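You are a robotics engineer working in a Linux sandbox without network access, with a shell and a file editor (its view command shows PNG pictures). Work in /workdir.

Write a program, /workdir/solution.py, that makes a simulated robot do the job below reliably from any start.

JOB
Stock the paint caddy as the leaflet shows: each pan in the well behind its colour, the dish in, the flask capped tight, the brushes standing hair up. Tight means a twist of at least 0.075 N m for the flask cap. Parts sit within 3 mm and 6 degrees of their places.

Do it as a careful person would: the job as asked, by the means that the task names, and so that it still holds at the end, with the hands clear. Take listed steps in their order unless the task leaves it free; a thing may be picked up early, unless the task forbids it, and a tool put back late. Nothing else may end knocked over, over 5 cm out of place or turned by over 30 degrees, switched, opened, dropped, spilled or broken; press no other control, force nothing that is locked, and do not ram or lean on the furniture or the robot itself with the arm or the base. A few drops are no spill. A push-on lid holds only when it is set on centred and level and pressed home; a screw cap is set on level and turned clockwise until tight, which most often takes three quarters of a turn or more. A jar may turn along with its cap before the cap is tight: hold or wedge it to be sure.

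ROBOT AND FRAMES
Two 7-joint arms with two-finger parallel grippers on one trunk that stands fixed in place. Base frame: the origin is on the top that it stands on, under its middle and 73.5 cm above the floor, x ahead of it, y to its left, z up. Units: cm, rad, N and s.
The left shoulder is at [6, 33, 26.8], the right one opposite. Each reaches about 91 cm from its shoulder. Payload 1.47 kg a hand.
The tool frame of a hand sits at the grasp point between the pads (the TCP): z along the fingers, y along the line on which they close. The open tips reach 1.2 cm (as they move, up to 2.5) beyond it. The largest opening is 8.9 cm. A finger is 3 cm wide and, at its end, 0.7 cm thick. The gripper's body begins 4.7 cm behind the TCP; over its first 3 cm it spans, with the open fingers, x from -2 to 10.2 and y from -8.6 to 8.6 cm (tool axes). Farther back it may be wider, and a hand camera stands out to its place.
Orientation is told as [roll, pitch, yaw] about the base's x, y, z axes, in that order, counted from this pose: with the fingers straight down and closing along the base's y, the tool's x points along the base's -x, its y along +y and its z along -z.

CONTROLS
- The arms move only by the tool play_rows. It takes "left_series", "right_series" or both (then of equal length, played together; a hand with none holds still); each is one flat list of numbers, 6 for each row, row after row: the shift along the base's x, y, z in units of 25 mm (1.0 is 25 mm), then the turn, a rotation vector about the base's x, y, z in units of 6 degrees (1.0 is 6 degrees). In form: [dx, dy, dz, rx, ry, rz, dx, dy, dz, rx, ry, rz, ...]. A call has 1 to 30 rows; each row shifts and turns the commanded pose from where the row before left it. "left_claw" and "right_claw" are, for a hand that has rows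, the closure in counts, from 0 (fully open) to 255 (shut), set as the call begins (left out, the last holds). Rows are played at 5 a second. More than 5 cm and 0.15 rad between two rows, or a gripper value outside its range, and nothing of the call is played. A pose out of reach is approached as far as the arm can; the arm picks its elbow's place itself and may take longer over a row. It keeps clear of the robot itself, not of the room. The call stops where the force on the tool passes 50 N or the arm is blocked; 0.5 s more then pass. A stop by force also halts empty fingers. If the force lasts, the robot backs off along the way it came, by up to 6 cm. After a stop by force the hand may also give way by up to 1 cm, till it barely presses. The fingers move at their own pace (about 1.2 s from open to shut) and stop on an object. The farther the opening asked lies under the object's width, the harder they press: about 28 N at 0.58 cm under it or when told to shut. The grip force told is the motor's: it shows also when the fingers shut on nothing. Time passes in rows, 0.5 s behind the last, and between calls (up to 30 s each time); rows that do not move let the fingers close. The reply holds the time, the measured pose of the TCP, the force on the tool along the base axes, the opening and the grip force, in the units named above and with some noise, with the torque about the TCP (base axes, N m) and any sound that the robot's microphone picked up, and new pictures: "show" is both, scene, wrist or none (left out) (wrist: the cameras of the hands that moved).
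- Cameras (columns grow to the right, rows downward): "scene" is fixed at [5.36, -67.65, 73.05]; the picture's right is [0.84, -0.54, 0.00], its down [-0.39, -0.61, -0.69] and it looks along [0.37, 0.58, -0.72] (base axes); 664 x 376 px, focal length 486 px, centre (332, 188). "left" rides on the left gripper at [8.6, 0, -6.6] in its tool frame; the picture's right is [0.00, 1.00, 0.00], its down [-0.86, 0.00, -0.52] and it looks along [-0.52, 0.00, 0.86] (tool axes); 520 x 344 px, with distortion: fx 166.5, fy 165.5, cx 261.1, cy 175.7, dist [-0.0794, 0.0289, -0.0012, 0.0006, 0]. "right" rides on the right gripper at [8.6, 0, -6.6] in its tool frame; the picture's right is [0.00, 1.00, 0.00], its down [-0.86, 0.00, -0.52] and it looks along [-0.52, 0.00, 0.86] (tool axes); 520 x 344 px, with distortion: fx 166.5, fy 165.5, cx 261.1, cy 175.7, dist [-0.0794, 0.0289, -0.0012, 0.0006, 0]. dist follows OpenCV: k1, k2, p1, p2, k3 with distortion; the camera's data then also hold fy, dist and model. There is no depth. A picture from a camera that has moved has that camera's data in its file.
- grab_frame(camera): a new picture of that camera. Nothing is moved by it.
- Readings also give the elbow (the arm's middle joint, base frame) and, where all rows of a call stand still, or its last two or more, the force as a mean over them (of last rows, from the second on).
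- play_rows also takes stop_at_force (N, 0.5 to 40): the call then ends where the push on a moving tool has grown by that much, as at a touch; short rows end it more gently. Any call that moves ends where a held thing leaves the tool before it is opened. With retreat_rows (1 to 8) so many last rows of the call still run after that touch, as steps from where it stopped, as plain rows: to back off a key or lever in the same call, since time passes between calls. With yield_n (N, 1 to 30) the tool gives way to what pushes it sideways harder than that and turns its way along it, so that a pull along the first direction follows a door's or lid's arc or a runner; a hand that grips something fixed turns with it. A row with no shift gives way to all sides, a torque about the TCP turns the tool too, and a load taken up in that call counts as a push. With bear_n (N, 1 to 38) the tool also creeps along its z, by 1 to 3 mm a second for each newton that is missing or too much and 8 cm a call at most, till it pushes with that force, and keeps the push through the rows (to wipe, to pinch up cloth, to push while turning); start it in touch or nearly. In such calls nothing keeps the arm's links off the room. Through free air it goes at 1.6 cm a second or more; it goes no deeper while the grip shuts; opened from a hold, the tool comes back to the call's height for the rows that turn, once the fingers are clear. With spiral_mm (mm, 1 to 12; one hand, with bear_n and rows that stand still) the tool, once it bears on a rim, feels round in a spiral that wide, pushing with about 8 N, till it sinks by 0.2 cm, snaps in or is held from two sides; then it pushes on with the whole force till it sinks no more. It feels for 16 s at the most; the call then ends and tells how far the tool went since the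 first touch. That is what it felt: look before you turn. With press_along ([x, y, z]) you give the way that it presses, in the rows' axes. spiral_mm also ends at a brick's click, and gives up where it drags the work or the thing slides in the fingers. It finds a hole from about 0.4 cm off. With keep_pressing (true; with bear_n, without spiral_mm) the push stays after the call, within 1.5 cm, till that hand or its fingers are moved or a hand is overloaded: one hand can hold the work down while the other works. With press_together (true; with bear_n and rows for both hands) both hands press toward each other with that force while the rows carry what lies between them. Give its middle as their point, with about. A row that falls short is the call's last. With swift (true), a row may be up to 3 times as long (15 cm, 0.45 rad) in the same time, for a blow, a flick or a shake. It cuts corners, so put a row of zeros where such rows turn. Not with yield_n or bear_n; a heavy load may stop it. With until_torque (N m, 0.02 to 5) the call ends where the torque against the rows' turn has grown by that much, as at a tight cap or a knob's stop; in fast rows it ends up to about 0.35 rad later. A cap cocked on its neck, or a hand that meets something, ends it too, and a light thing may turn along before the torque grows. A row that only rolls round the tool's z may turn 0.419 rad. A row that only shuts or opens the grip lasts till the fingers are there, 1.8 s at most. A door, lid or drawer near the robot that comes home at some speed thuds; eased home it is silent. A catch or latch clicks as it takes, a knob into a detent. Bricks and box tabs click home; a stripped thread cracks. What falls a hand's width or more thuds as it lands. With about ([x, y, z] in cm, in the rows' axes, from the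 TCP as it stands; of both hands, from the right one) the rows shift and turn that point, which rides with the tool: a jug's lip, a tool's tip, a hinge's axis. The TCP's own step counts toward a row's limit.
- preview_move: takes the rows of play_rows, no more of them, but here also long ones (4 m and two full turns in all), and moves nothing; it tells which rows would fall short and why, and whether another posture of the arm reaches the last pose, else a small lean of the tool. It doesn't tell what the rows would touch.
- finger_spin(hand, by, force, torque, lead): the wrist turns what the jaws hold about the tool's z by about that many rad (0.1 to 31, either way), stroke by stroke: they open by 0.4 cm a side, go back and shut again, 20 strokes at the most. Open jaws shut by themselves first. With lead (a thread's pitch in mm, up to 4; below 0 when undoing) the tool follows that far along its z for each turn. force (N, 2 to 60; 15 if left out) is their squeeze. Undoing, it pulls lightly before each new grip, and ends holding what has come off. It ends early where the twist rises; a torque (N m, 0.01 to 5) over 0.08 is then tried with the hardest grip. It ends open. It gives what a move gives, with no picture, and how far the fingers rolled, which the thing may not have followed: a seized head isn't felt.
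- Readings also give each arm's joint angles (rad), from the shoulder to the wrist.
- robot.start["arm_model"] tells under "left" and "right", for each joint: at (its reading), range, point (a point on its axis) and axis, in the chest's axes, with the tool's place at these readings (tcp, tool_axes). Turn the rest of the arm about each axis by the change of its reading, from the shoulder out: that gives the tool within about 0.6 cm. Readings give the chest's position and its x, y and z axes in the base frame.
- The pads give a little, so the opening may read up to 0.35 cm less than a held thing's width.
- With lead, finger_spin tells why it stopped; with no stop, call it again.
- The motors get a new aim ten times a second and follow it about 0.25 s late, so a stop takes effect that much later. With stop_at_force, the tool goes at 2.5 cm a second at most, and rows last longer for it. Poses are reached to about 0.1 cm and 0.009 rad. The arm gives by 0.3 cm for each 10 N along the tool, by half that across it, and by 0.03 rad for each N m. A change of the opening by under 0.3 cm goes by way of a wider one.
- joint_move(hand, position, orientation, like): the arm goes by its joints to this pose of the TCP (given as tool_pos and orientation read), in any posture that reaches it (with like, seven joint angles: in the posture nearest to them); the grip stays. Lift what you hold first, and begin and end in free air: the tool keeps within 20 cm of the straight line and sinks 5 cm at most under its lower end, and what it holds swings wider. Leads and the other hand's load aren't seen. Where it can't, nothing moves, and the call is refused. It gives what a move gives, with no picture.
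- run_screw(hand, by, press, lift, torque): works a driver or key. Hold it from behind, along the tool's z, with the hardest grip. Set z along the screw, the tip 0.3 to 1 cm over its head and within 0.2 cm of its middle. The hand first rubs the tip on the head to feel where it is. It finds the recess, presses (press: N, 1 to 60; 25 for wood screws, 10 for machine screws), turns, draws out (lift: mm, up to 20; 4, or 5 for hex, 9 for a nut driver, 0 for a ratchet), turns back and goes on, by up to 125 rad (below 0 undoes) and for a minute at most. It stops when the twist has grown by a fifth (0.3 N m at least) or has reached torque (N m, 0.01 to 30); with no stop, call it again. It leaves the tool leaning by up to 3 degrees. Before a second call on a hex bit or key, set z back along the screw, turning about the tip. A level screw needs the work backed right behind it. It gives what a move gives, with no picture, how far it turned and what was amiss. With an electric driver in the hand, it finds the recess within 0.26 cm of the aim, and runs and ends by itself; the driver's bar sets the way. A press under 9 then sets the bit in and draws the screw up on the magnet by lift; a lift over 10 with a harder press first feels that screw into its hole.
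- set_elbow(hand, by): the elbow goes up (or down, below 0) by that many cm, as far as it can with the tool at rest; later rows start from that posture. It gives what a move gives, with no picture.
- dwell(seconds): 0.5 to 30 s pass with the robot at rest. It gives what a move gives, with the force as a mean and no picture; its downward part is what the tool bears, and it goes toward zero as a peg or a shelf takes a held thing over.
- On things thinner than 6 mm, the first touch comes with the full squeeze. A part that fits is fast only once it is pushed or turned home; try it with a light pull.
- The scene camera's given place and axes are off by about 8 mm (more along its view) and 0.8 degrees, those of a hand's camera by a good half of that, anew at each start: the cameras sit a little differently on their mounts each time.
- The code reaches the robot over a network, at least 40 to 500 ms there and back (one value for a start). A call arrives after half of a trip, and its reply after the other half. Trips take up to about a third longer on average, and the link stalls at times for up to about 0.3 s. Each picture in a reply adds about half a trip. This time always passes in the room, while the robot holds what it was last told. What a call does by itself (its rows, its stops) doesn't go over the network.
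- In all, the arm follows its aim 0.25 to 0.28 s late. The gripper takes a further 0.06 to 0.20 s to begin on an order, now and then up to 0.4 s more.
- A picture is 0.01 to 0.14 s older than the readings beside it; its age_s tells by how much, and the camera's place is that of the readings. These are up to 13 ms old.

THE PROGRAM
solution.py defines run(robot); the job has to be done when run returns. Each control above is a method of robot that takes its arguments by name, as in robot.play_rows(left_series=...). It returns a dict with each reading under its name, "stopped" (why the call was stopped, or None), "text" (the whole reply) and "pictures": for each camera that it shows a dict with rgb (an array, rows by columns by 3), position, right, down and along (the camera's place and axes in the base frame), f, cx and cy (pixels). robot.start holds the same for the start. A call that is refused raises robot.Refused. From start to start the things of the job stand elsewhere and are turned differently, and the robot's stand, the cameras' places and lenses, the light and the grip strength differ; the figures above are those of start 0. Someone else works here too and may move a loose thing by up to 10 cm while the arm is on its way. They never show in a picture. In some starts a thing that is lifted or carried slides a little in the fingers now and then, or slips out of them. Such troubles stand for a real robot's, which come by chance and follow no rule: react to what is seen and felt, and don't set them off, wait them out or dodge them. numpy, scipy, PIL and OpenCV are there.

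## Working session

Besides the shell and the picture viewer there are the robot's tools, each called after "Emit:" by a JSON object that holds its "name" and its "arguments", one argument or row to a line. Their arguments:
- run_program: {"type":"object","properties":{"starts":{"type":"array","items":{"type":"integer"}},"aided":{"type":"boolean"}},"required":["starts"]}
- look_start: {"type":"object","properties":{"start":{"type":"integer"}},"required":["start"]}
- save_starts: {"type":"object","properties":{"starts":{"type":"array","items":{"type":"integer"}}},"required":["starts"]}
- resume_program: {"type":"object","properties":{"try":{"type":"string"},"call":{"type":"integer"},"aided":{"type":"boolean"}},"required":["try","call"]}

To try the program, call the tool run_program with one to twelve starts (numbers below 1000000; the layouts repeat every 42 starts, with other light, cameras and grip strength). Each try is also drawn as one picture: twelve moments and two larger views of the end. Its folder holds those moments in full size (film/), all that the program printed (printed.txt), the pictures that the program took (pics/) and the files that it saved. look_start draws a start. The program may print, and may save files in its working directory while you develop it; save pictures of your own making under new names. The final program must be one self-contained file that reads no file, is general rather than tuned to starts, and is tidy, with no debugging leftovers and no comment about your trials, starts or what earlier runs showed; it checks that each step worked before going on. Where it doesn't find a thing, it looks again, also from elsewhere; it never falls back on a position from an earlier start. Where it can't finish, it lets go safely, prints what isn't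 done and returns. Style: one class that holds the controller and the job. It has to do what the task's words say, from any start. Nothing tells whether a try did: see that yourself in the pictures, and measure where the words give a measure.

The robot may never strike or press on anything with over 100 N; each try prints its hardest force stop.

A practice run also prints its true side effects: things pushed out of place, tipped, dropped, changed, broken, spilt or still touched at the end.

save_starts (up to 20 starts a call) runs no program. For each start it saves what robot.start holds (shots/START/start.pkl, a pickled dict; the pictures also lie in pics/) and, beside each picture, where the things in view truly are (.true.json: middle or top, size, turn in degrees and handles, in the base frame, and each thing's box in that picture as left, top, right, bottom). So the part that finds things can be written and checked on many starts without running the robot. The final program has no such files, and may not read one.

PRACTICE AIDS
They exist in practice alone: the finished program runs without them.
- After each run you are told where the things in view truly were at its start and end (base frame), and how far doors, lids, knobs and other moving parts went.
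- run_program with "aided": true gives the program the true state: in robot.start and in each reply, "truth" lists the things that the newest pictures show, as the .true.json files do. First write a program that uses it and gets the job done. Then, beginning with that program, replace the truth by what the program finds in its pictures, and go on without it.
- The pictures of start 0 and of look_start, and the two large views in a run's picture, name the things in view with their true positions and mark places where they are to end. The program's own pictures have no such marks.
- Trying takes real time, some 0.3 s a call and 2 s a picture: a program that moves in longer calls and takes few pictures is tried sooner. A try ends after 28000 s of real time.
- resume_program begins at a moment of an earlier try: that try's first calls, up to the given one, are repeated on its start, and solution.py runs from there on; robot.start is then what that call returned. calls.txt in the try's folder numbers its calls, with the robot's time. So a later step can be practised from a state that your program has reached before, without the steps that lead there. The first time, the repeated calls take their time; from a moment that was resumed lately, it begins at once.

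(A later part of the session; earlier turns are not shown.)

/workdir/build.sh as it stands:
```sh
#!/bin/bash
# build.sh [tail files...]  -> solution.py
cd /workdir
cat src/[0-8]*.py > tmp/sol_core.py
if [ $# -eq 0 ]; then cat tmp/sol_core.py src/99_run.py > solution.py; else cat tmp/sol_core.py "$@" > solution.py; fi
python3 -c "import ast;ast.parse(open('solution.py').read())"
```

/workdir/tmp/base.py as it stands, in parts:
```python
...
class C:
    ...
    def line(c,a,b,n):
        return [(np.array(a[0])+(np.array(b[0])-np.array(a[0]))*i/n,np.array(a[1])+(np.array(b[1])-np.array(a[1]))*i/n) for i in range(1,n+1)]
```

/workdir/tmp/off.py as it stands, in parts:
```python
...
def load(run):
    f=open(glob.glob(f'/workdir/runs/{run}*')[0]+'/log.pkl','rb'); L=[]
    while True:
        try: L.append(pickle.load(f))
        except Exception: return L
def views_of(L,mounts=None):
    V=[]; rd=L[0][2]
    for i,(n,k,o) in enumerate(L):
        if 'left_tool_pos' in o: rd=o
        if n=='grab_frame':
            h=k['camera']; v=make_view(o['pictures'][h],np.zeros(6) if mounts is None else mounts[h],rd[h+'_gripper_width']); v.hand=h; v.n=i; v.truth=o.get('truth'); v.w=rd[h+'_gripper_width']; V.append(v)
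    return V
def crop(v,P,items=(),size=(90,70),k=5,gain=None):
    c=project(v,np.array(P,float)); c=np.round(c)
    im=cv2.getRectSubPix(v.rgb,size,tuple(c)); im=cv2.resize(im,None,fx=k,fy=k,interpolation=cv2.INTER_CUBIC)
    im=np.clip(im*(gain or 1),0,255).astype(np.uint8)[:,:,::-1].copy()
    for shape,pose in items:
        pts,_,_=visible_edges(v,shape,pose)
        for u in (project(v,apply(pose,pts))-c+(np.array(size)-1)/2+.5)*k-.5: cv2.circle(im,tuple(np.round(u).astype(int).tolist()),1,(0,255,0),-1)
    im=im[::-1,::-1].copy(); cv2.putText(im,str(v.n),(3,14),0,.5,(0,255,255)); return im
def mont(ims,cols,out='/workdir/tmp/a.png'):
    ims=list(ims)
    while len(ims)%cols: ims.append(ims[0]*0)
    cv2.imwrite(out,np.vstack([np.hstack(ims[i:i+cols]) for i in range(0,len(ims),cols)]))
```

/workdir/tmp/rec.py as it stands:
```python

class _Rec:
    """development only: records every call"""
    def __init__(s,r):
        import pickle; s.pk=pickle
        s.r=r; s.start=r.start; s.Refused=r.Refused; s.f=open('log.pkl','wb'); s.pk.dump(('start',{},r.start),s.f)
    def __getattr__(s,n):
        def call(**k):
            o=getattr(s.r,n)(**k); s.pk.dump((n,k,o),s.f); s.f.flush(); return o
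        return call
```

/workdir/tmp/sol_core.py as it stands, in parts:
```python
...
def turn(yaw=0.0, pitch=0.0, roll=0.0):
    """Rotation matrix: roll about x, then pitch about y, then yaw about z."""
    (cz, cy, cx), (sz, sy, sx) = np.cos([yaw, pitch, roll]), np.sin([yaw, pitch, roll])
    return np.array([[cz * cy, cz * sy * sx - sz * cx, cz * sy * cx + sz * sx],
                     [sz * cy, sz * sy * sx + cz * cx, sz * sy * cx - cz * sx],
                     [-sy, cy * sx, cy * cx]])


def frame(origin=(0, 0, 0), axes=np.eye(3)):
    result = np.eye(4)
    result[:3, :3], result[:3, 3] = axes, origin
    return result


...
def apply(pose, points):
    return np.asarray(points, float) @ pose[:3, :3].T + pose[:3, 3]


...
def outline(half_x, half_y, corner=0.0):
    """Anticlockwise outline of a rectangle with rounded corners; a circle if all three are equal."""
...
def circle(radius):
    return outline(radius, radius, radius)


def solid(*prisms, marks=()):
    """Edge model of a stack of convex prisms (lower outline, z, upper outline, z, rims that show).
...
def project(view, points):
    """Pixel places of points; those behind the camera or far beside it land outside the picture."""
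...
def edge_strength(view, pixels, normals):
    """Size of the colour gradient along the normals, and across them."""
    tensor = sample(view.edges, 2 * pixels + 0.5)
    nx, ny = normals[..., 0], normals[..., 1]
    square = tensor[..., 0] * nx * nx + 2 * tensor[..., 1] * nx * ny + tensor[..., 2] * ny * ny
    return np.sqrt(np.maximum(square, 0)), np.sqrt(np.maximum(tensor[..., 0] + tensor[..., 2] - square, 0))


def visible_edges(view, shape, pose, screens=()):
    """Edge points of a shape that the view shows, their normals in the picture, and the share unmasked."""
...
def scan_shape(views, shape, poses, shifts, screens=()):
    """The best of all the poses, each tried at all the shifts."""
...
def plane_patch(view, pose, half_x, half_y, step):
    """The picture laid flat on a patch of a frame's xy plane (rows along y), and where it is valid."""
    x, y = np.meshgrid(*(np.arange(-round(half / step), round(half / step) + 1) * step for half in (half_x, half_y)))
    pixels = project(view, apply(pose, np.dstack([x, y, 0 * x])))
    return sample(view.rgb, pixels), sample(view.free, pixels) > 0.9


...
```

View /workdir/start0/pics/000_scene.png

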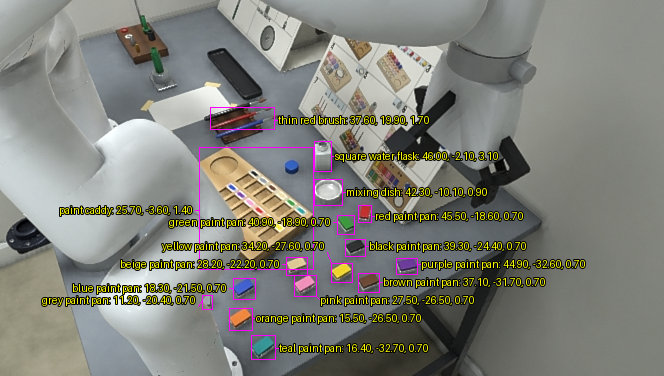

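```bash
cd /workdir && ls runs/010_start0 runs/010_start0/pics | head -70; cat runs/010_start0/printed.txt | cut -c1-260 | head -90
```

```text
runs/010_start0:
calls.txt
film
film.png
log.pkl
pics
printed.txt
solution.py

runs/010_start0/pics:
000_left.json
000_left.png
000_right.json
000_right.png
000_scene.json
000_scene.png
002_left.json
002_left.png
005_left.json
005_left.png
007_left.json
007_left.png
010_left.json
010_left.png
012_left.json
012_left.png
015_left.json
015_left.png
017_left.json
017_left.png
020_left.json
020_left.png
022_left.json
022_left.png
025_left.json
025_left.png
027_left.json
027_left.png
034_right.json
034_right.png
037_right.json
037_right.png
039_right.json
039_right.png
042_right.json
042_right.png
046_right.json
046_right.png
051_right.json
051_right.png
057_right.json
057_right.png
060_right.json
060_right.png
065_right.json
065_right.png
069_right.json
069_right.png
072_right.json
072_right.png
077_right.json
077_right.png
081_right.json
081_right.png
084_right.json
084_right.png
089_right.json
089_right.png
095_right.json
095_right.png
[26.  -3.4] 104.0
[25.651 -3.537] 103.99226363567126 [ 0.022 -0.473 -0.224 -0.006  0.003 -0.023] 64
[25.65  -3.536] 103.95023002780971 [ 0.023 -0.468 -0.224 -0.005  0.002 -0.022] 68
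[25.65  -3.536] 103.948457457561 [ 0.023 -0.468 -0.224 -0.005  0.002 -0.022] 68
[26.  -4.2] 104.0
[25.672 -3.536] 102.57233834481211 [ 0.397  0.272  0.438 -0.01   0.007  0.003] 53
[25.657 -3.526] 102.59291620672872 [ 0.384  0.303  0.462 -0.009  0.008  0.003] 63
[25.657 -3.525] 102.59123600905957 [ 0.384  0.303  0.462 -0.009  0.008  0.003] 63
grip yellow [ 34.11  -27.62    3.02    0.      1.604] w 3.22 F [0.3, 0.8, 0.9] M [0.0, -0.03, -0.02]  73.3
   truth [([26.5, -14.8, 3.9], -77.0, 0, [3.2, 4.6])]
down [ 26.47  -14.86    5.75    0.002   1.791] w 3.22 F [0.1, 0.7, 0.3] M [0.01, 0.02, 0.0] stopped in row 5 (right hand): the force on the tool changed 78.1
   err [ 0.02 -0.02] bottom 2.5947273212056574
spiral [ 26.59  -14.9     5.28   -0.002   1.804] w 3.22 F [1.2, 2.0, 6.5] M [-0.01, -0.03, 0.02]  95.4
   >> the right tool went since the first touch: [0.05, -0.04, -0.42]
   err [ 0.14 -0.06] bottom 2.1247273212056577
   truth [([26.5, -14.8, 2.9], -77.0, 0, [2.2, 3.7])]
grip purple [ 44.81  -32.72    2.95   -0.002   1.248] w 3.2 F [0.6, 0.2, 0.5] M [-0.05, 0.02, -0.02]  106.1
   truth [([23.8, -3.8, 4.1], -77.0, 0, [3.4, 4.9])]
down [23.91  -3.92   5.68  -0.     1.787] w 3.2 F [0.4, -0.2, -0.1] M [-0.02, 0.03, -0.03] stopped in row 5 (right hand): the force on the tool changed 112.2
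   err [-0.13 -0.09] bottom 2.524727321205657
   truth [([24.0, -3.9, 2.9], -77.0, 0, [2.2, 3.7])]
grip beige [ 28.21  -22.19    3.35   -0.      1.449] w 3.22 F [0.2, 0.5, -0.1] M [0.01, 0.01, -0.01]  121.7
   truth [([30.6, -8.0, 3.8], -78.0, 0, [3.1, 4.6])]
down [30.62  -8.04   5.54  -0.002  1.796] w 3.22 F [0.0, -0.4, 1.0] M [-0.03, 0.0, 0.03] stopped in row 6 (right hand): the force on the tool changed 126.5
   err [0. 0.] bottom 2.3847273212056574
   truth [([30.6, -8.1, 2.9], -77.0, 0, [2.2, 3.7])]
grip pink [ 27.62  -26.41    3.14    0.002   1.602] w 3.21 F [0.1, -0.6, 0.1] M [-0.01, 0.0, -0.03]  136.3
   truth [([25.0, -6.7, 3.9], -78.0, 0, [3.1, 4.6])]
down [24.87  -6.62   5.95   0.001  1.787] w 3.21 F [0.0, -0.6, 0.6] M [-0.06, 0.01, -0.02] stopped in row 4 (right hand): the force on the tool changed 142.0
   err [ 0.16 -0.1 ] bottom 2.7947273212056576
spiral [24.55  -6.61   5.35   0.002  1.796] w 3.21 F [-0.1, -0.6, 1.3] M [0.01, -0.03, 0.02] stopped in row 2 (right hand): it sank and bears again, or i 149.2
   >> the right tool went since the first touch: [-0.41, -0.09, -0.58] | stopped in row 2 (right hand): it sank and bears again, or is held from two sides; the commanded pose is now the measured one
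   err [-0.16 -0.09] bottom 2.194727321205657
   truth [([24.5, -6.6, 2.9], -77.0, 0, [2.2, 3.7])]
grip dish [42.23 -9.99  3.24 -0.    1.3 ] w 5.52 F [-0.8, 0.3, 1.3] M [-0.02, 0.02, 0.0]  158.7
   truth [([27.1, 5.8, 4.1], -73.0, 0, [3.2, 5.0])]
down [27.     6.02   5.96   0.     1.789] w 5.52 F [1.0, -0.6, 0.1] M [-0.03, 0.01, -0.04] stopped in row 3 (right hand): the force on the tool changed 163.5
   err [ 0.02 -0.16] bottom 2.8486048397744232
spiral [26.84   6.06   5.4   -0.007  1.808] w 5.46 F [-0.3, -0.3, 1.0] M [0.0, 0.0, 0.01] stopped in row 2 (right hand): it sank and bears again, or i 170.4
   >> the right tool went since the first touch: [-0.18, -0.02, -0.51] | stopped in row 2 (right hand): it sank and bears again, or is held from two sides; the commanded pose is now the measured one
   err [-0.14 -0.12] bottom 2.2886048397744236
   truth [([26.9, 5.9, 3.1], -75.0, 0, [2.2, 4.0])]
grip flask [45.88  -2.23   5.1    0.002  1.115] w 3.42 F [-0.6, -0.4, 0.4] M [-0.02, -0.01, 0.01]  180.0
   truth [([19.7, 4.4, 6.1], -78.0, 0, [2.9, 9.2])]
down [19.69   4.33   7.79   0.002  1.787] w 3.42 F [0.6, -1.2, 1.1] M [-0.02, 0.03, 0.01] stopped in row 3 (right hand): the force on the tool changed 185.0
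   err [0.03 0.04] bottom 2.7484928558348836
spiral [19.66   4.2    6.31   0.002  1.791] w 3.42 F [0.0, -0.4, 0.1] M [0.0, -0.01, -0.01] stopped in row 2 (right hand): it sank and bears again, or i 188.4
   >> the right tool went since the first touch: [-0.06, -0.16, -1.48] | stopped in row 2 (right hand): it sank and bears again, or is held from two sides; the commanded pose is now the measured one
   err [ 0.   -0.09] bottom 1.2684928558348831
   truth [([19.6, 4.3, 4.3], -77.0, 0, [1.2, 7.4])]
(array([[-0.218, -0.976,  0.   , 25.608],
       [ 0.976, -0.218,  0.   , -3.571],
       [ 0.   ,  0.   ,  1.   ,  0.   ],
       [ 0.   ,  0.   ,  0.   ,  1.   ]]), array([], dtype=float64), 7)
```

```bash
cd /workdir && ./build.sh tmp/rec.py tmp/t1.py && cat > tmp/f1.py <<'E'
from off import *
L=load('010'); M=pickle.load(open('/workdir/tmp/M0.pkl','rb')); print(M)
V=views_of(L,M); print([(i,v.n,v.hand) for i,v in enumerate(V)])
ims=[crop(V[i],(46,-2.1,3),size=(90,90),k=4) for i in (7,8,9,10)]+[crop(V[i],(42.3,-10.1,1),size=(90,90),k=4) for i in (7,8,9,10)]+[crop(V[i],(38.8,2,1),size=(90,90),k=4) for i in (7,8,9,10)]
mont(ims,4)
E
cd tmp && python3 f1.py
```

```text
{'left': array([ 0.1  , -0.456, -0.216, -0.005, -0.002, -0.003]), 'right': array([ 0.391,  0.302,  0.469, -0.009,  0.008, -0.002])}
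[(0, 2, 'left'), (1, 4, 'left'), (2, 6, 'left'), (3, 8, 'left'), (4, 10, 'left'), (5, 12, 'left'), (6, 14, 'left'), (7, 16, 'left'), (8, 18, 'left'), (9, 20, 'left'), (10, 22, 'left'), (11, 27, 'right'), (12, 29, 'right'), (13, 31, 'right'), (14, 33, 'right'), (15, 36, 'right'), (16, 40, 'right'), (17, 45, 'right'), (18, 47, 'right'), (19, 51, 'right'), (20, 55, 'right'), (21, 57, 'right'), (22, 61, 'right'), (23, 65, 'right'), (24, 67, 'right'), (25, 71, 'right'), (26, 76, 'right'), (27, 78, 'right'), (28, 82, 'right'), (29, 87, 'right'), (30, 89, 'right'), (31, 93, 'right'), (32, 98, 'right'), (33, 100, 'right'), (34, 101, 'right')]
```

View /workdir/tmp/a.png

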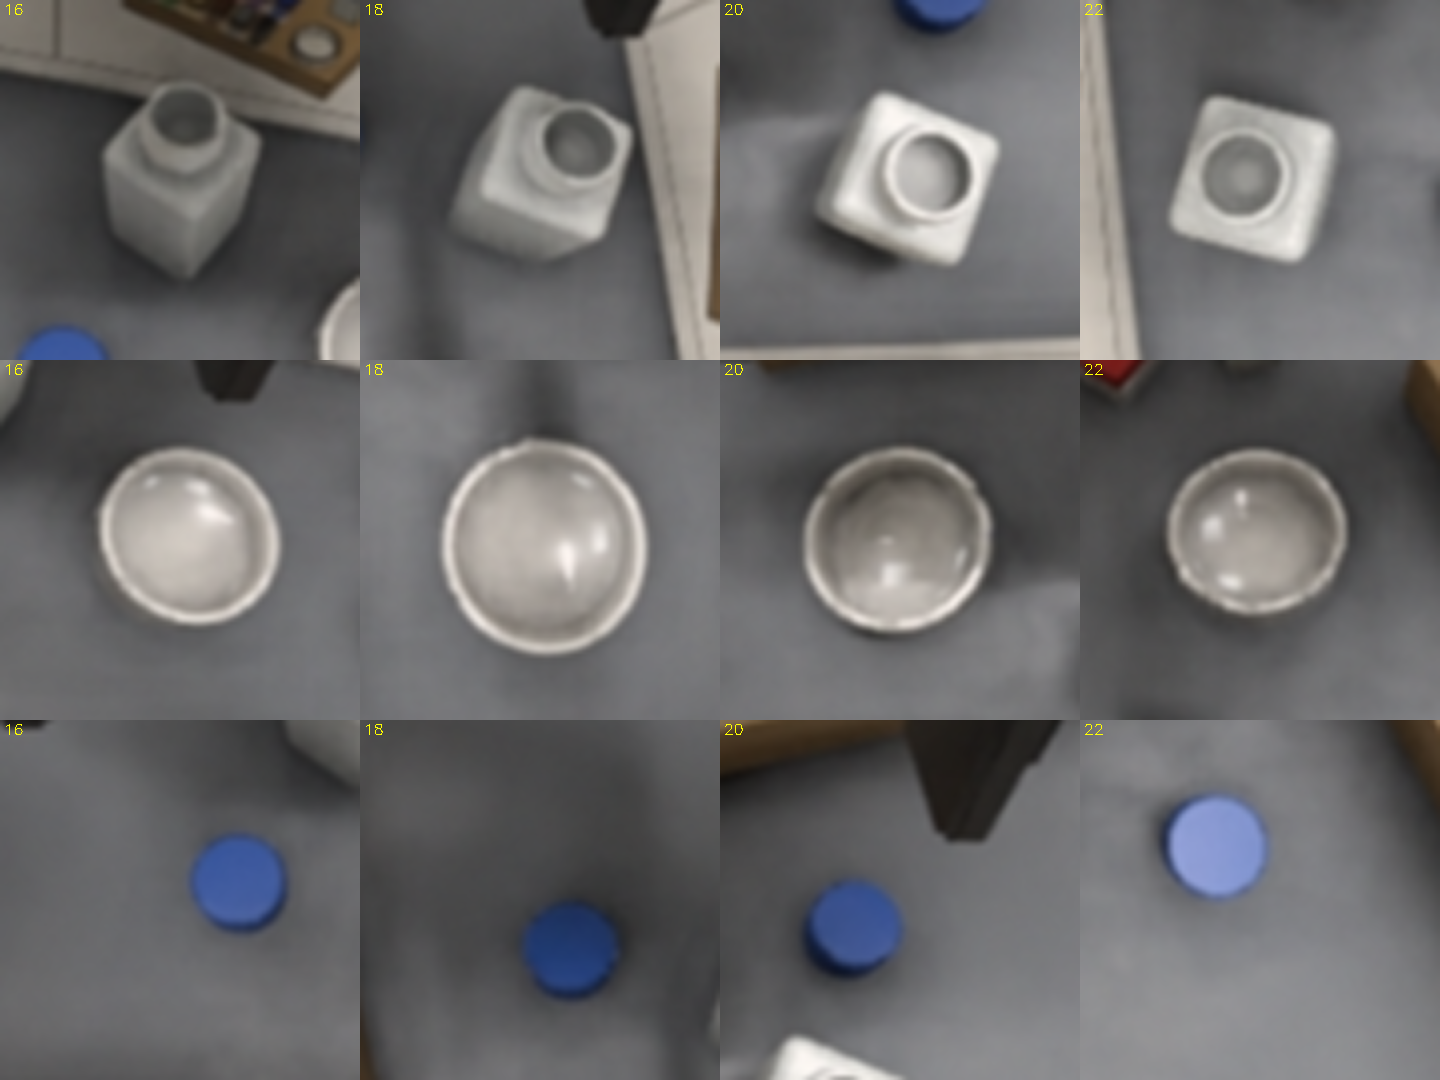

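```bash
cd /workdir && cat > tmp/f2.py <<'E'
from off import *
from scipy.optimize import minimize
L=load('010'); M=pickle.load(open('/workdir/tmp/M0.pkl','rb'))
V=views_of(L,M)
def sc(views,shape,pose):
    t=[]
    for v in views:
        p,n,_=visible_edges(v,shape,pose); a,b=edge_strength(v,project(v,apply(pose,p)),n); t.append(a/(a+.15))
    return np.concatenate(t).mean()
def fit(views,mk,d0,p0,s=.05):
    def f(x): return -sc(views,mk(*x[3:]),frame((x[0],x[1],0),turn(x[2])))
    x=np.r_[p0,d0]; best=f(x); rng=np.random.default_rng(0)
    for it in range(900):
        y=x.copy(); i=rng.integers(len(x),size=2); y[i]+=rng.normal(size=2)*s*(1-it/1000)*np.where(i==2,.4,1); v=f(y)
        if v<best: best,x=v,y
    print(x,best); return mk(*x[3:]),frame((x[0],x[1],0),turn(x[2]))
vs=[V[i] for i in (7,8,9,10)]
cap=lambda r,h:solid((circle(r),0,circle(r),h,'low high'))
S,P=fit(vs,cap,(1.4,1.5),(37.,1.,0),.3); S,P=fit(vs,cap,(1.4,1.5),(*P[:2,3],0),.08); ims=[crop(v,P[:3,3],[(S,P)],size=(70,70),k=5) for v in vs]
dish=lambda r0,r,h,ri:solid((circle(r0),0,circle(r),h,'high'),marks=[(circle(ri),h)])
S,P=fit(vs,dish,(2.6,2.8,1.8,2.5),(42.3,-10.1,0)); ims+=[crop(v,P[:3,3],[(S,P)],size=(70,70),k=5) for v in vs]
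fl=lambda w,c,h,r,H,ri:solid((outline(w,w,abs(c)),0,outline(w,w,abs(c)),h,'low high'),(circle(r),h,circle(r),H,'high'),marks=[(circle(ri),H)])
S,P=fit(vs,fl,(1.7,.3,4.6,1.15,6.2,1.),(46,-2.1,np.radians(-116))); ims+=[crop(v,P[:3,3]+[0,0,3],[(S,P)],size=(70,70),k=5) for v in vs]
mont(ims,4)
E
cd tmp && time python3 f2.py
```

```text
[36.802  1.162  0.071  1.636  1.128] -0.10566712343488124
[36.811  1.076  0.06   1.635  1.35 ] -0.10571417403190915
[ 42.331 -10.109  -0.002   2.71    2.859   1.644   2.51 ] -0.6076111387692785
[45.992 -2.07  -2.027  1.686  0.388  4.685  1.112  6.171  0.859] -0.5016728848209441
real	0m24.527s
user	0m24.297s
sys	0m0.404s
```

View /workdir/tmp/a.png

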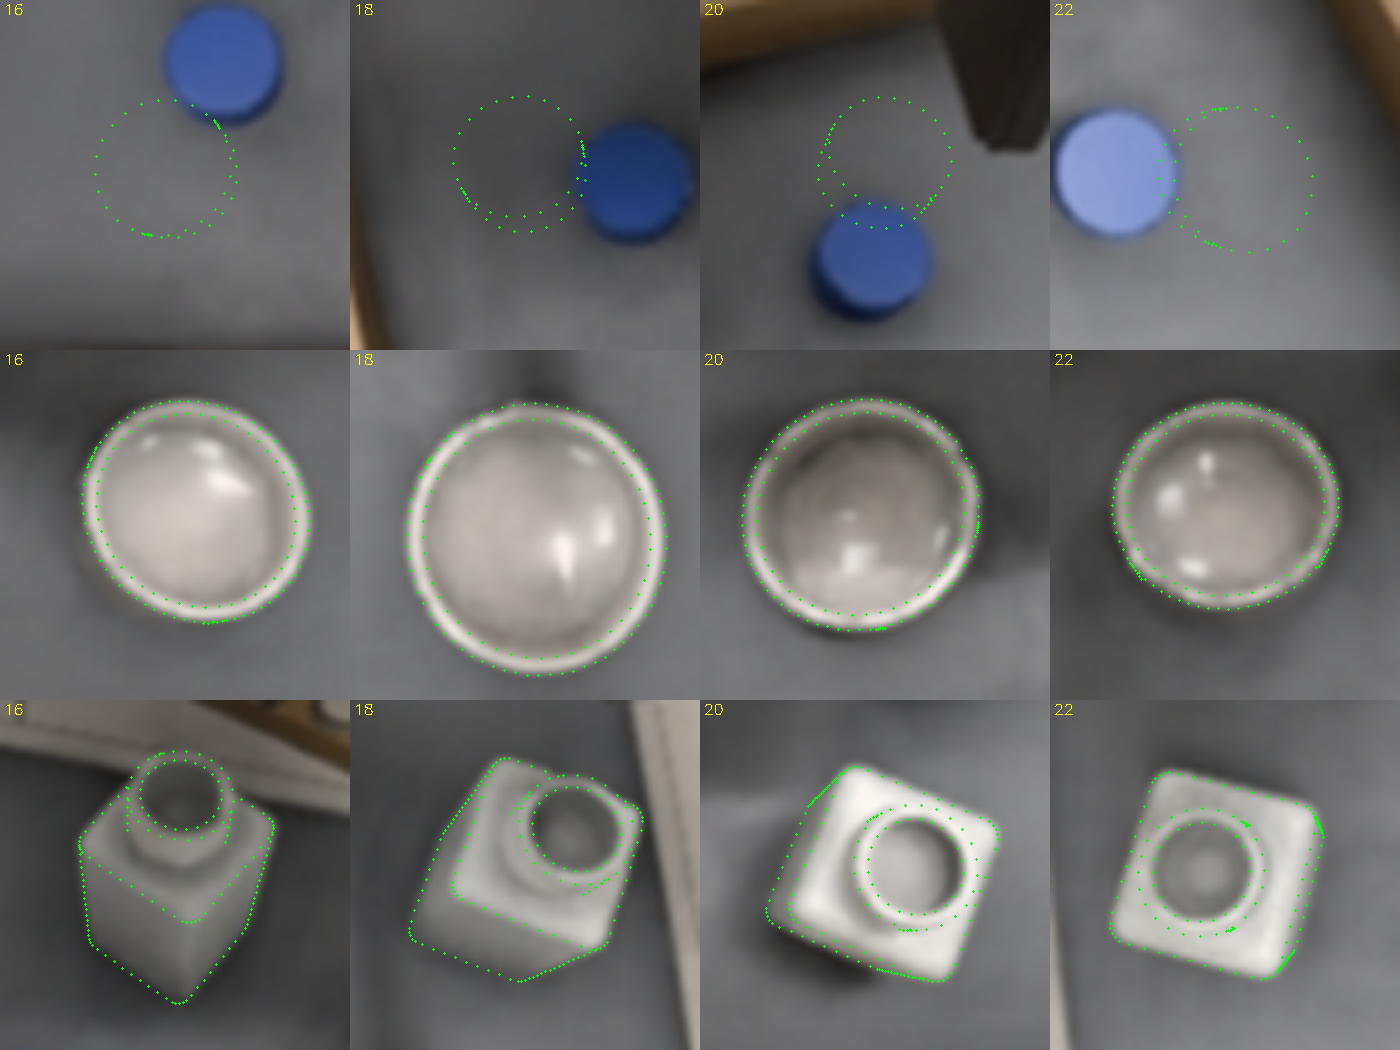

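```bash
cd /workdir && cat >> tmp/off.py <<'E'
def sc(items,mk):
    t=[]
    for v,pose in items:
        p,n,_=visible_edges(v,mk,pose); a,b=edge_strength(v,project(v,apply(pose,p)),n); t.append(a/(a+.15))
    return np.concatenate(t).mean()
def fitd(groups,mk,d0,s=.05,n=900,z=0):
    "groups: [(views,(x,y,yaw))]"
    k=len(groups)*3
    def poses(x): return [frame((x[3*i],x[3*i+1],z),turn(x[3*i+2])) for i in range(len(groups))]
    def f(x): return -sc([(v,P) for (vs,_),P in zip(groups,poses(x)) for v in vs],mk(*x[k:]))
    x=np.r_[np.concatenate([g[1] for g in groups]),d0]; best=f(x); rng=np.random.default_rng(0)
    for it in range(n):
        y=x.copy(); i=rng.integers(len(x),size=2); y[i]+=rng.normal(size=2)*s*(1-it/n/1.1)*np.where((i%3==2)&(i<k),.3,1); v=f(y)
        if v<best: best,x=v,y
    print(x,best); return mk(*x[k:]),poses(x)
E
cat > tmp/f2.py <<'E'
from off import *
L=load('010'); M=pickle.load(open('/workdir/tmp/M0.pkl','rb'))
V=views_of(L,M)
vs=[V[i] for i in (7,8,9,10)]
cap=lambda r,h:solid((circle(r),0,circle(r),h,'low high'))
P=scan_shape(vs,cap(1.45,1.5),[frame((38,0,0))],np.array([(x,y,0) for x in np.arange(-3,3,.1) for y in np.arange(-3,3,.1)])); print(P[:3,3])
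S,(P,)=fitd([(vs,(*P[:2,3],0))],cap,(1.45,1.5)); ims=[crop(v,P[:3,3],[(S,P)],size=(60,60),k=6) for v in vs]
pan=lambda hx,hy,h,cx,cy,H,c:solid((outline(hx,hy),0,outline(hx,hy),h,'low high'),(outline(cx,cy),h,outline(cx,cy),H,'high'))
G=[([V[15],V[18],V[21],V[24]],(34.2,-27.6,np.radians(92))),([V[15],V[18]],(44.9,-32.6,np.radians(72))),([V[15],V[21]],(28.2,-22.2,np.radians(83))),([V[21],V[24]],(27.5,-26.5,np.radians(92)))]
G[0]=([V[15]],G[0][1])
S,Ps=fitd(G,pan,(1,1.6,.85,.92,1.52,1.45,0),n=2000)
for (vs,_),P in zip(G,Ps): ims+=[crop(v,P[:3,3],[(S,P)],size=(60,60),k=6) for v in vs]
ims+=[crop(V[15],(34.2,-27.6,1),size=(60,60),k=6)]
mont(ims,4)
E
cd tmp && time python3 f2.py
```

```text
[39.7  0.2  0. ]
[39.637  0.286  0.025  1.369  1.294] -0.48282803483515047
[ 34.185 -27.47    1.608  44.865 -32.517   1.26   28.234 -22.148   1.457  27.447 -26.409   1.599   0.954   1.533   0.838   0.915   1.51    1.36    0.022] -0.5809076309585512
real	0m13.123s
user	0m12.910s
sys	0m0.400s
```

View /workdir/tmp/a.png

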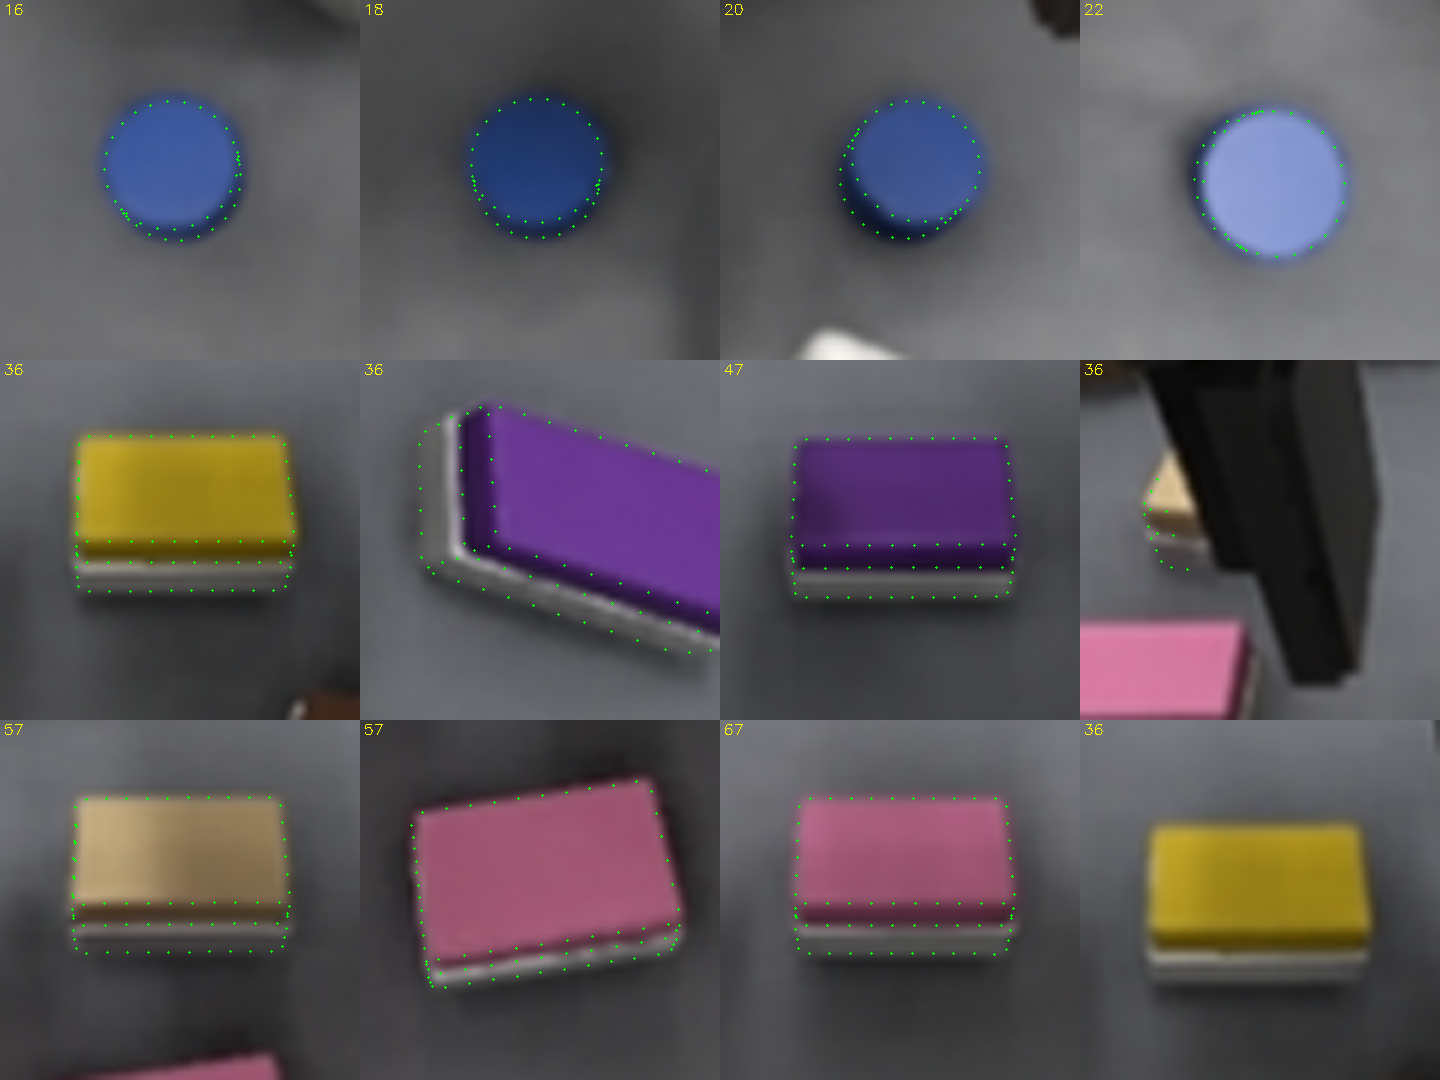

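```bash
cd /workdir && cat > tmp/f3.py <<'E'
from off import *
L=load('010'); M=pickle.load(open('/workdir/tmp/M0.pkl','rb'))
V=views_of(L,M)
ims=[]
for i in (4,5,6):
  for z in (1.8,):
    p,ok=plane_patch(V[i],frame((37.6,19.9,z)),11,7,.03); p=np.clip(p*1.5,0,255).astype(np.uint8)[::-1,:,::-1].copy()
    for x in range(-10,11,2): cv2.putText(p,str(x),(int((x+11)/.03)-5,12),0,.4,(0,255,255)); cv2.line(p,(int((x+11)/.03),14),(int((x+11)/.03),24),(0,255,255))
    ims.append(p)
ims.append(cv2.resize(np.clip(V[6].rgb*1.5,0,255).astype(np.uint8)[::-1,::-1,::-1],ims[0].shape[1::-1]))
mont(ims,2)
print(json.load(open('/workdir/shots/0/pics/000_scene.true.json')) if 0 else '')
E
cd tmp && time python3 f3.py; ls ../shots/0/pics; python3 - <<'E'
import json,glob
for s in (0,1,2,3,5,12):
  for f in sorted(glob.glob(f'/workdir/shots/{s}/pics/*.true.json')):
    d=json.load(open(f)); d=d if isinstance(d,list) else d.get('things',d)
    for t in d:
        if 'brush' in t['name'] or 'cap' in t['name'] or 'rest' in t['name']: print(s,f[-20:],t)
E
```

```text
000_left.json
000_left.png
000_left.true.json
000_right.json
000_right.png
000_right.true.json
000_scene.json
000_scene.png
000_scene.true.json
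0 s/000_left.true.json {'name': 'thin red brush', 'centre': [37.6, 19.9, 1.7], 'size': [0.7, 0.7, 16.0], 'yaw': -92.0, 'tilt': 90, 'foot_top_z': [1.3, 2.2], 'box': [336, 30, 365, 122]}
0 /000_right.true.json {'name': 'thin red brush', 'centre': [37.6, 19.9, 1.7], 'size': [0.7, 0.7, 16.0], 'yaw': -92.0, 'tilt': 90, 'foot_top_z': [1.3, 2.2], 'box': [521, 74, 598, 135]}
0 /000_scene.true.json {'name': 'thin red brush', 'centre': [37.6, 19.9, 1.7], 'size': [0.7, 0.7, 16.0], 'yaw': -92.0, 'tilt': 90, 'foot_top_z': [1.3, 2.2], 'box': [210, 107, 274, 129]}
1 s/000_left.true.json {'name': 'thin red brush', 'centre': [25.1, 19.6, 1.7], 'size': [0.7, 0.7, 16.0], 'yaw': -94.0, 'tilt': 90, 'foot_top_z': [1.3, 2.2], 'box': [385, -23, 419, 48]}
1 /000_right.true.json {'name': 'thin red brush', 'centre': [25.1, 19.6, 1.7], 'size': [0.7, 0.7, 16.0], 'yaw': -94.0, 'tilt': 90, 'foot_top_z': [1.3, 2.2]}
1 /000_scene.true.json {'name': 'thin red brush', 'centre': [25.1, 19.6, 1.7], 'size': [0.7, 0.7, 16.0], 'yaw': -94.0, 'tilt': 90, 'foot_top_z': [1.3, 2.2], 'box': [206, 182, 213, 265]}
2 s/000_left.true.json {'name': 'thin red brush', 'centre': [35.3, 20.4, 1.7], 'size': [0.7, 0.7, 16.0], 'yaw': -90.0, 'tilt': 90, 'foot_top_z': [1.3, 2.2], 'box': [364, -3, 407, 115]}
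2 /000_right.true.json {'name': 'thin red brush', 'centre': [35.3, 20.4, 1.7], 'size': [0.7, 0.7, 16.0], 'yaw': -90.0, 'tilt': 90, 'foot_top_z': [1.3, 2.2], 'box': [484, 57, 586, 151]}
2 /000_scene.true.json {'name': 'thin red brush', 'centre': [35.3, 20.4, 1.7], 'size': [0.7, 0.7, 16.0], 'yaw': -90.0, 'tilt': 90, 'foot_top_z': [1.3, 2.2], 'box': [244, 120, 298, 153]}
3 s/000_left.true.json {'name': 'thin red brush', 'centre': [24.1, 17.3, 1.7], 'size': [0.7, 0.7, 16.0], 'yaw': -90.0, 'tilt': 90, 'foot_top_z': [1.3, 2.2], 'box': [318, -17, 323, 2]}
3 /000_right.true.json {'name': 'thin red brush', 'centre': [24.1, 17.3, 1.7], 'size': [0.7, 0.7, 16.0], 'yaw': -90.0, 'tilt': 90, 'foot_top_z': [1.3, 2.2]}
3 /000_scene.true.json {'name': 'thin red brush', 'centre': [24.1, 17.3, 1.7], 'size': [0.7, 0.7, 16.0], 'yaw': -90.0, 'tilt': 90, 'foot_top_z': [1.3, 2.2], 'box': [150, 102, 221, 141]}
5 s/000_left.true.json {'name': 'thin red brush', 'centre': [34.1, -11.2, 1.7], 'size': [0.7, 0.7, 16.0], 'yaw': -88.0, 'tilt': 90, 'foot_top_z': [1.3, 2.2], 'box': [220, 51, 235, 143]}
5 /000_right.true.json {'name': 'thin red brush', 'centre': [34.1, -11.2, 1.7], 'size': [0.7, 0.7, 16.0], 'yaw': -88.0, 'tilt': 90, 'foot_top_z': [1.3, 2.2], 'box': [429, 182, 457, 218]}
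5 /000_scene.true.json {'name': 'thin red brush', 'centre': [34.1, -11.2, 1.7], 'size': [0.7, 0.7, 16.0], 'yaw': -88.0, 'tilt': 90, 'foot_top_z': [1.3, 2.2]}
12 s/000_left.true.json {'name': 'thin red brush', 'centre': [36.2, -2.4, 1.7], 'size': [0.7, 0.7, 16.0], 'yaw': -102.0, 'tilt': 90, 'foot_top_z': [1.3, 2.2], 'box': [268, 72, 291, 147]}
12 /000_right.true.json {'name': 'thin red brush', 'centre': [36.2, -2.4, 1.7], 'size': [0.7, 0.7, 16.0], 'yaw': -102.0, 'tilt': 90, 'foot_top_z': [1.3, 2.2], 'box': [454, 196, 506, 232]}
12 /000_scene.true.json {'name': 'thin red brush', 'centre': [36.2, -2.4, 1.7], 'size': [0.7, 0.7, 16.0], 'yaw': -102.0, 'tilt': 90, 'foot_top_z': [1.3, 2.2], 'box': [312, 196, 362, 199]}
real	0m2.197s
user	0m2.030s
sys	0m0.368s
```

View /workdir/tmp/a.png

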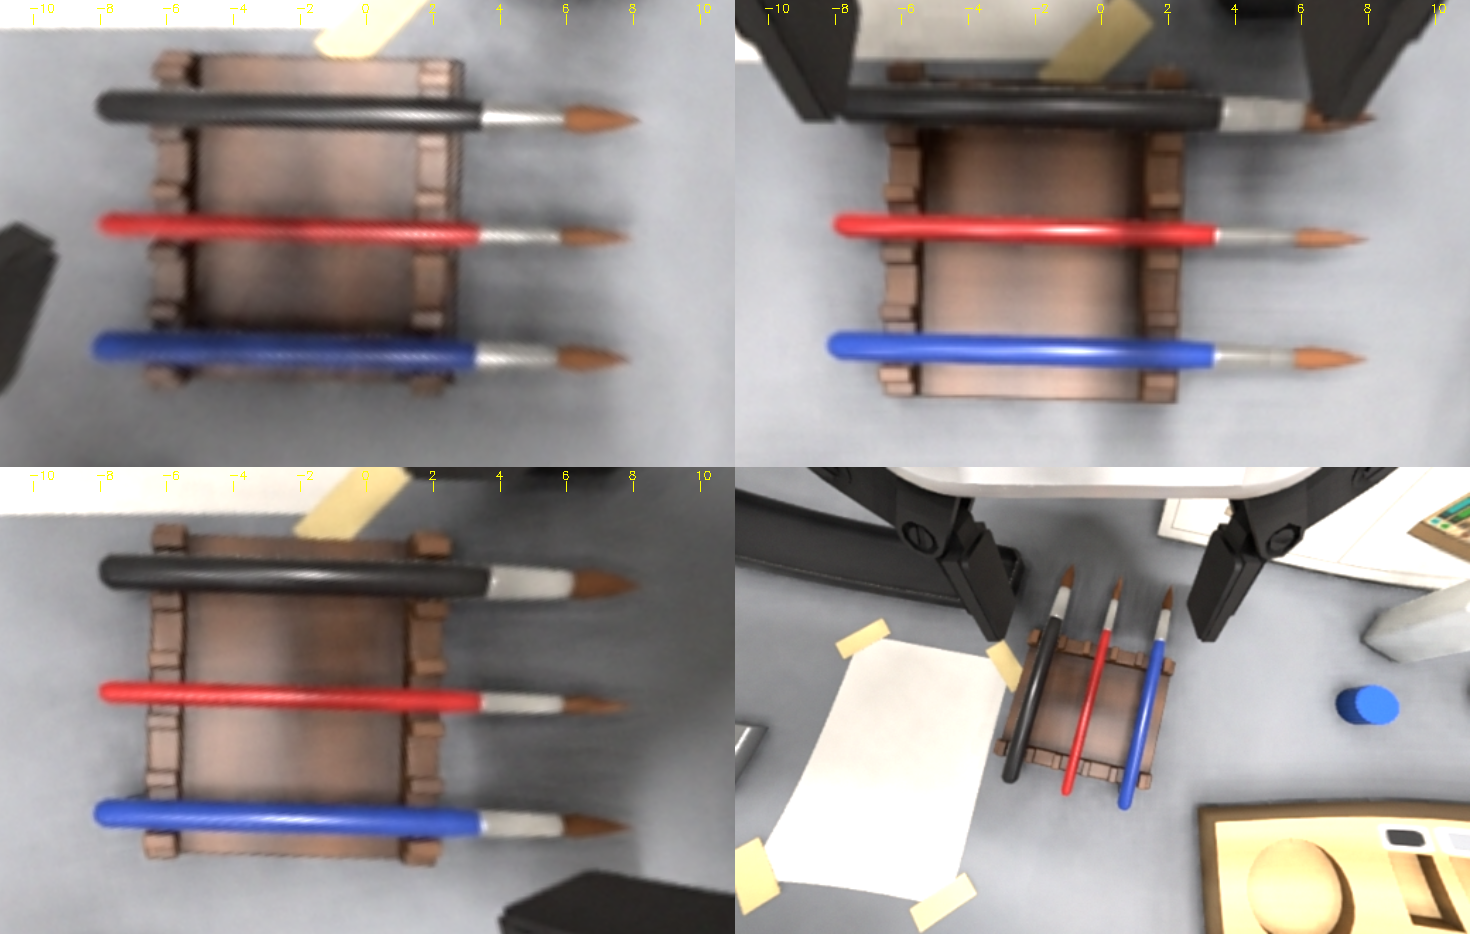

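```bash
cd /workdir && cat > tmp/s3.py <<'E'
from off import *
for s in range(42):
    st=pickle.load(open(f'/workdir/shots/{s}/start.pkl','rb'))
    T={}
    for f in sorted(glob.glob(f'/workdir/shots/{s}/pics/*.true.json')):
        d=json.load(open(f)); d=d if isinstance(d,list) else d.get('things',d)
        for t in d: T[t['name']]=t
    g=lambda n:next(((t['centre'][0],t['centre'][1],int(t['yaw'])) for k,t in T.items() if n in k),None)
    print(s,'L',np.round(st['left_tool_pos']).astype(int),round(st['left_orientation'][2],1),'R',np.round(st['right_tool_pos']).astype(int),round(st['right_orientation'][2],1),'cad',g('caddy'),'br',g('brush'),'fl',g('flask'),'d',g('dish'))
print(st['arm_model']['right'])
E
cd tmp && python3 s3.py
```

```text
0 L [46  2 32] 0.0 R [ 42 -39  31] 0.0 cad (25.7, -3.6, 103) br (37.6, 19.9, -92) fl (46.0, -2.1, -116) d (42.3, -10.1, -101)
1 L [46  1 25] 0.0 R [ 42 -37  27] 0.0 cad (27.2, -2.4, 95) br (25.1, 19.6, -94) fl (41.0, -3.9, -83) d (42.2, -12.6, -98)
2 L [46  0 28] 0.0 R [ 37 -33  32] 0.0 cad (24.8, -3.4, -97) br (35.3, 20.4, -90) fl (43.8, -5.4, -113) d (42.9, -13.2, -114)
3 L [53  7 35] 0.0 R [ 44 -36  28] 0.0 cad (27.6, -3.1, -90) br (24.1, 17.3, -90) fl (44.0, -2.8, -90) d (42.9, -10.4, -36)
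4 L [39 -3 32] 0.0 R [ 19 -71  28] 0.0 cad (25.9, -12.9, -80) br (32.4, 9.3, -95) fl (39.6, -11.8, -109) d (43.4, -23.7, -27)
5 L [39 -5 28] 0.0 R [  7 -73  35] 0.0 cad (23.3, -33.5, -85) br (34.1, -11.2, -88) fl (36.3, -31.2, -155) d (41.1, -44.2, -61)
6 L [39  3 33] 0.0 R [ 36 -30  34] 0.0 cad (23.4, -4.8, -102) br (23.8, 18.5, -90) fl (41.0, -4.2, -89) d (41.6, -11.4, -79)
7 L [46  2 34] 0.0 R [ 37 -28  30] 0.0 cad (25.0, -3.2, -92) br (41.2, 19.1, -80) fl (40.1, -3.1, -99) d (38.3, -11.9, 28)
8 L [39 -3 31] 0.0 R [  7 -73  34] 0.0 cad (26.8, -14.6, -99) br (27.3, 10.5, -89) fl (43.0, -11.1, -168) d (45.0, -23.1, 35)
9 L [46  2 35] 0.0 R [ 35 -31  34] 0.0 cad (26.3, -3.8, -103) br (36.8, 19.1, -79) fl (44.8, -3.5, -80) d (41.8, -12.3, -67)
10 L [50  1 25] 0.0 R [ 36 -29  33] 0.0 cad (25.2, -3.7, -100) br (32.6, 19.4, -75) fl (39.5, -5.5, -95) d (42.1, -13.0, -85)
11 L [46  3 22] 0.0 R [ 34 -31  34] 0.0 cad (26.1, -5.0, -87) br (23.0, 16.5, -105) fl (43.9, -3.7, -61) d (44.9, -12.2, -115)
12 L [39 -6 32] 0.0 R [  7 -73  34] 0.0 cad (23.2, -24.8, -79) br (36.2, -2.4, -102) fl (42.3, -24.4, -75) d (40.3, -32.9, -110)
13 L [46  8 26] 0.0 R [ 44 -46  27] 0.0 cad (24.1, -3.1, -88) br (37.7, 18.9, -104) fl (43.2, -3.9, -73) d (41.0, -12.0, -78)
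14 L [46  2 34] 0.0 R [ 36 -39  35] 0.0 cad (27.5, -3.8, -81) br (32.8, 18.3, -88) fl (42.6, -5.3, 125) d (43.2, -12.7, -90)
15 L [46 -2 28] 0.0 R [ 37 -36  33] 0.0 cad (23.8, -4.6, -93) br (33.5, 17.4, -109) fl (38.5, -3.4, -95) d (38.3, -11.0, -127)
16 L [46 -2 30] 0.0 R [ 41 -44  34] 0.0 cad (25.1, -3.3, -94) br (37.1, 19.7, -77) fl (38.4, -3.3, -150) d (39.1, -11.0, -99)
17 L [46  3 30] 0.0 R [ 44 -38  31] 0.0 cad (27.0, -3.0, -83) br (28.9, 19.6, -81) fl (40.4, -2.5, -96) d (41.0, -14.8, -107)
18 L [46  2 26] 0.0 R [ 40 -46  31] 0.0 cad (27.5, -4.0, -90) br (32.7, 18.7, -80) fl (42.3, -3.5, -75) d (41.6, -11.5, 138)
19 L [46 -1 35] 0.0 R [ 36 -29  32] 0.0 cad (24.1, -3.5, -88) br (35.6, 17.9, -95) fl (36.2, 4.4, -76) d (44.5, -10.6, -97)
20 L [46 -2 34] 0.0 R [ 40 -50  31] 0.0 cad (27.1, -14.8, -91) br (21.2, 7.2, -107) fl (41.6, -14.3, -59) d (43.0, -21.6, -91)
21 L [46  1 33] 0.0 R [ 38 -37  33] 0.0 cad (28.8, -3.9, -91) br (32.8, 18.2, -102) fl (40.4, -1.9, -154) d (41.3, -9.3, -87)
22 L [46  2 35] 0.0 R [ 36 -45  35] 0.0 cad (24.1, -3.7, -88) br (27.7, 19.8, -86) fl (42.9, -3.2, -20) d (43.0, -12.4, -67)
23 L [56  1 25] 0.0 R [ 37 -32  32] 0.0 cad (23.0, -3.5, -110) br (34.0, 19.4, -98) fl (38.8, 9.2, -59) d (41.7, -9.3, -84)
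24 L [57  3 25] 0.0 R [ 42 -36  27] 0.0 cad (29.2, -3.9, -88) br (36.9, 20.2, -90) fl (41.9, -3.3, 130) d (41.8, -11.5, -94)
25 L [50 -1 29] 0.0 R [ 34 -32  34] 0.0 cad (25.8, -4.3, -89) br (20.1, 18.5, -87) fl (38.1, -3.2, -100) d (40.9, -14.7, -106)
26 L [55  6 27] 0.0 R [ 49 -41  30] 0.0 cad (27.4, -2.9, -95) br (34.9, 19.3, -98) fl (42.8, -3.7, -98) d (43.8, -15.3, -69)
27 L [46  0 32] 0.0 R [  7 -73  34] 0.0 cad (28.0, -24.0, -81) br (41.5, -2.1, -92) fl (42.0, -21.5, -103) d (42.4, -30.6, -94)
28 L [46  2 33] 0.0 R [ 41 -39  29] 0.0 cad (29.2, -3.7, -87) br (33.8, 18.1, -107) fl (42.5, -4.4, -100) d (42.7, -12.5, -102)
29 L [46  2 33] 0.0 R [ 45 -46  26] 0.0 cad (23.4, -5.7, -88) br (21.9, 19.0, -59) fl (35.5, -3.6, -85) d (38.8, -11.2, -93)
30 L [49  4 27] 0.0 R [ 44 -48  28] 0.0 cad (31.0, -3.3, -90) br (21.9, 18.3, -85) fl (42.4, -2.2, -96) d (43.8, -14.0, 75)
31 L [39  3 28] 0.0 R [ 34 -31  34] 0.0 cad (27.5, -4.0, -90) br (34.0, 18.0, -83) fl (42.1, -1.0, -73) d (40.3, -11.2, -83)
32 L [46 -4 22] 0.0 R [ 19 -71  26] 0.0 cad (24.3, -13.1, -103) br (25.5, 9.4, -86) fl (41.6, -14.3, -90) d (39.9, -21.7, -73)
33 L [46  1 34] 0.0 R [ 40 -31  30] 0.0 cad (29.4, -5.4, -88) br (29.5, 15.9, -102) fl (42.0, -3.4, 172) d (42.4, -10.9, -98)
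34 L [39 -3 29] 0.0 R [ 42 -48  29] 0.0 cad (27.0, -4.2, -86) br (32.0, 17.3, -90) fl (41.7, -3.9, -78) d (41.2, -14.5, -166)
35 L [46 -6 24] 0.0 R [  7 -73  28] 0.0 cad (24.4, -23.3, -90) br (21.5, -1.1, -89) fl (41.1, -23.3, 8) d (41.9, -34.9, -95)
36 L [46 -1 32] 0.0 R [ 46 -37  28] 0.0 cad (25.2, -2.5, -94) br (34.3, 19.4, -90) fl (40.4, -5.3, -77) d (40.6, -12.8, -96)
37 L [46 -7 22] 0.0 R [ 38 -52  32] 0.0 cad (27.8, -9.5, -91) br (26.5, 11.5, -100) fl (42.1, -8.1, -94) d (41.8, -17.3, -86)
38 L [46 -1 29] 0.0 R [ 37 -43  34] 0.0 cad (27.5, -4.5, -83) br (24.7, 18.6, -99) fl (44.0, -1.3, -7) d (42.1, -13.4, 111)
39 L [46 -3 34] 0.0 R [ 44 -41  32] 0.0 cad (23.9, -2.7, -86) br (34.5, 18.4, -100) fl (43.8, -2.6, -88) d (42.4, -11.4, 65)
40 L [46  3 25] 0.0 R [ 41 -34  25] 0.0 cad (25.2, -1.8, -89) br (33.7, 19.6, -96) fl (44.3, -2.6, -92) d (38.3, -11.0, -96)
41 L [46  2 29] 0.0 R [ 40 -43  33] 0.0 cad (29.8, -6.0, -90) br (30.4, 16.2, -91) fl (46.2, -4.8, -70) d (44.3, -14.5, -97)
{'at': [-1.07652, -0.54524, 0.5901, 2.15443, 0.29479, 1.4591, 2.55115], 'range': [[-3.05433, 3.05433], [-2.02458, 2.05949], [-3.05433, 3.05433], [-0.05236, 3.15905], [-3.05433, 3.05433], [-1.65806, 3.10669], [-3.05433, 3.05433]], 'point': [[6.0, -33.0, 0.0], [6.0, -33.0, 0.0], [-1.21, -19.62, 25.05], [3.13, -21.52, 27.32], [33.35, -39.06, 30.87], [33.35, -39.06, 30.87], [39.66, -43.29, 21.17]], 'axis': [[0.0, 0.0, 1.0], [0.8803, 0.4744, 0.0], [-0.246, 0.4566, 0.855], [0.5058, 0.813, -0.2886], [0.8255, -0.5532, -0.1116], [0.5567, 0.8307, 0.0001], [0.0, 0.0001, -1.0]], 'slides': [False, False, False, False, False, False, False], 'tcp': [39.66, -43.29, 6.19], 'tool_axes': [[-1.0, 0.0, 0.0], [0.0, 1.0, 0.0001], [0.0, 0.0001, -1.0]]}
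```

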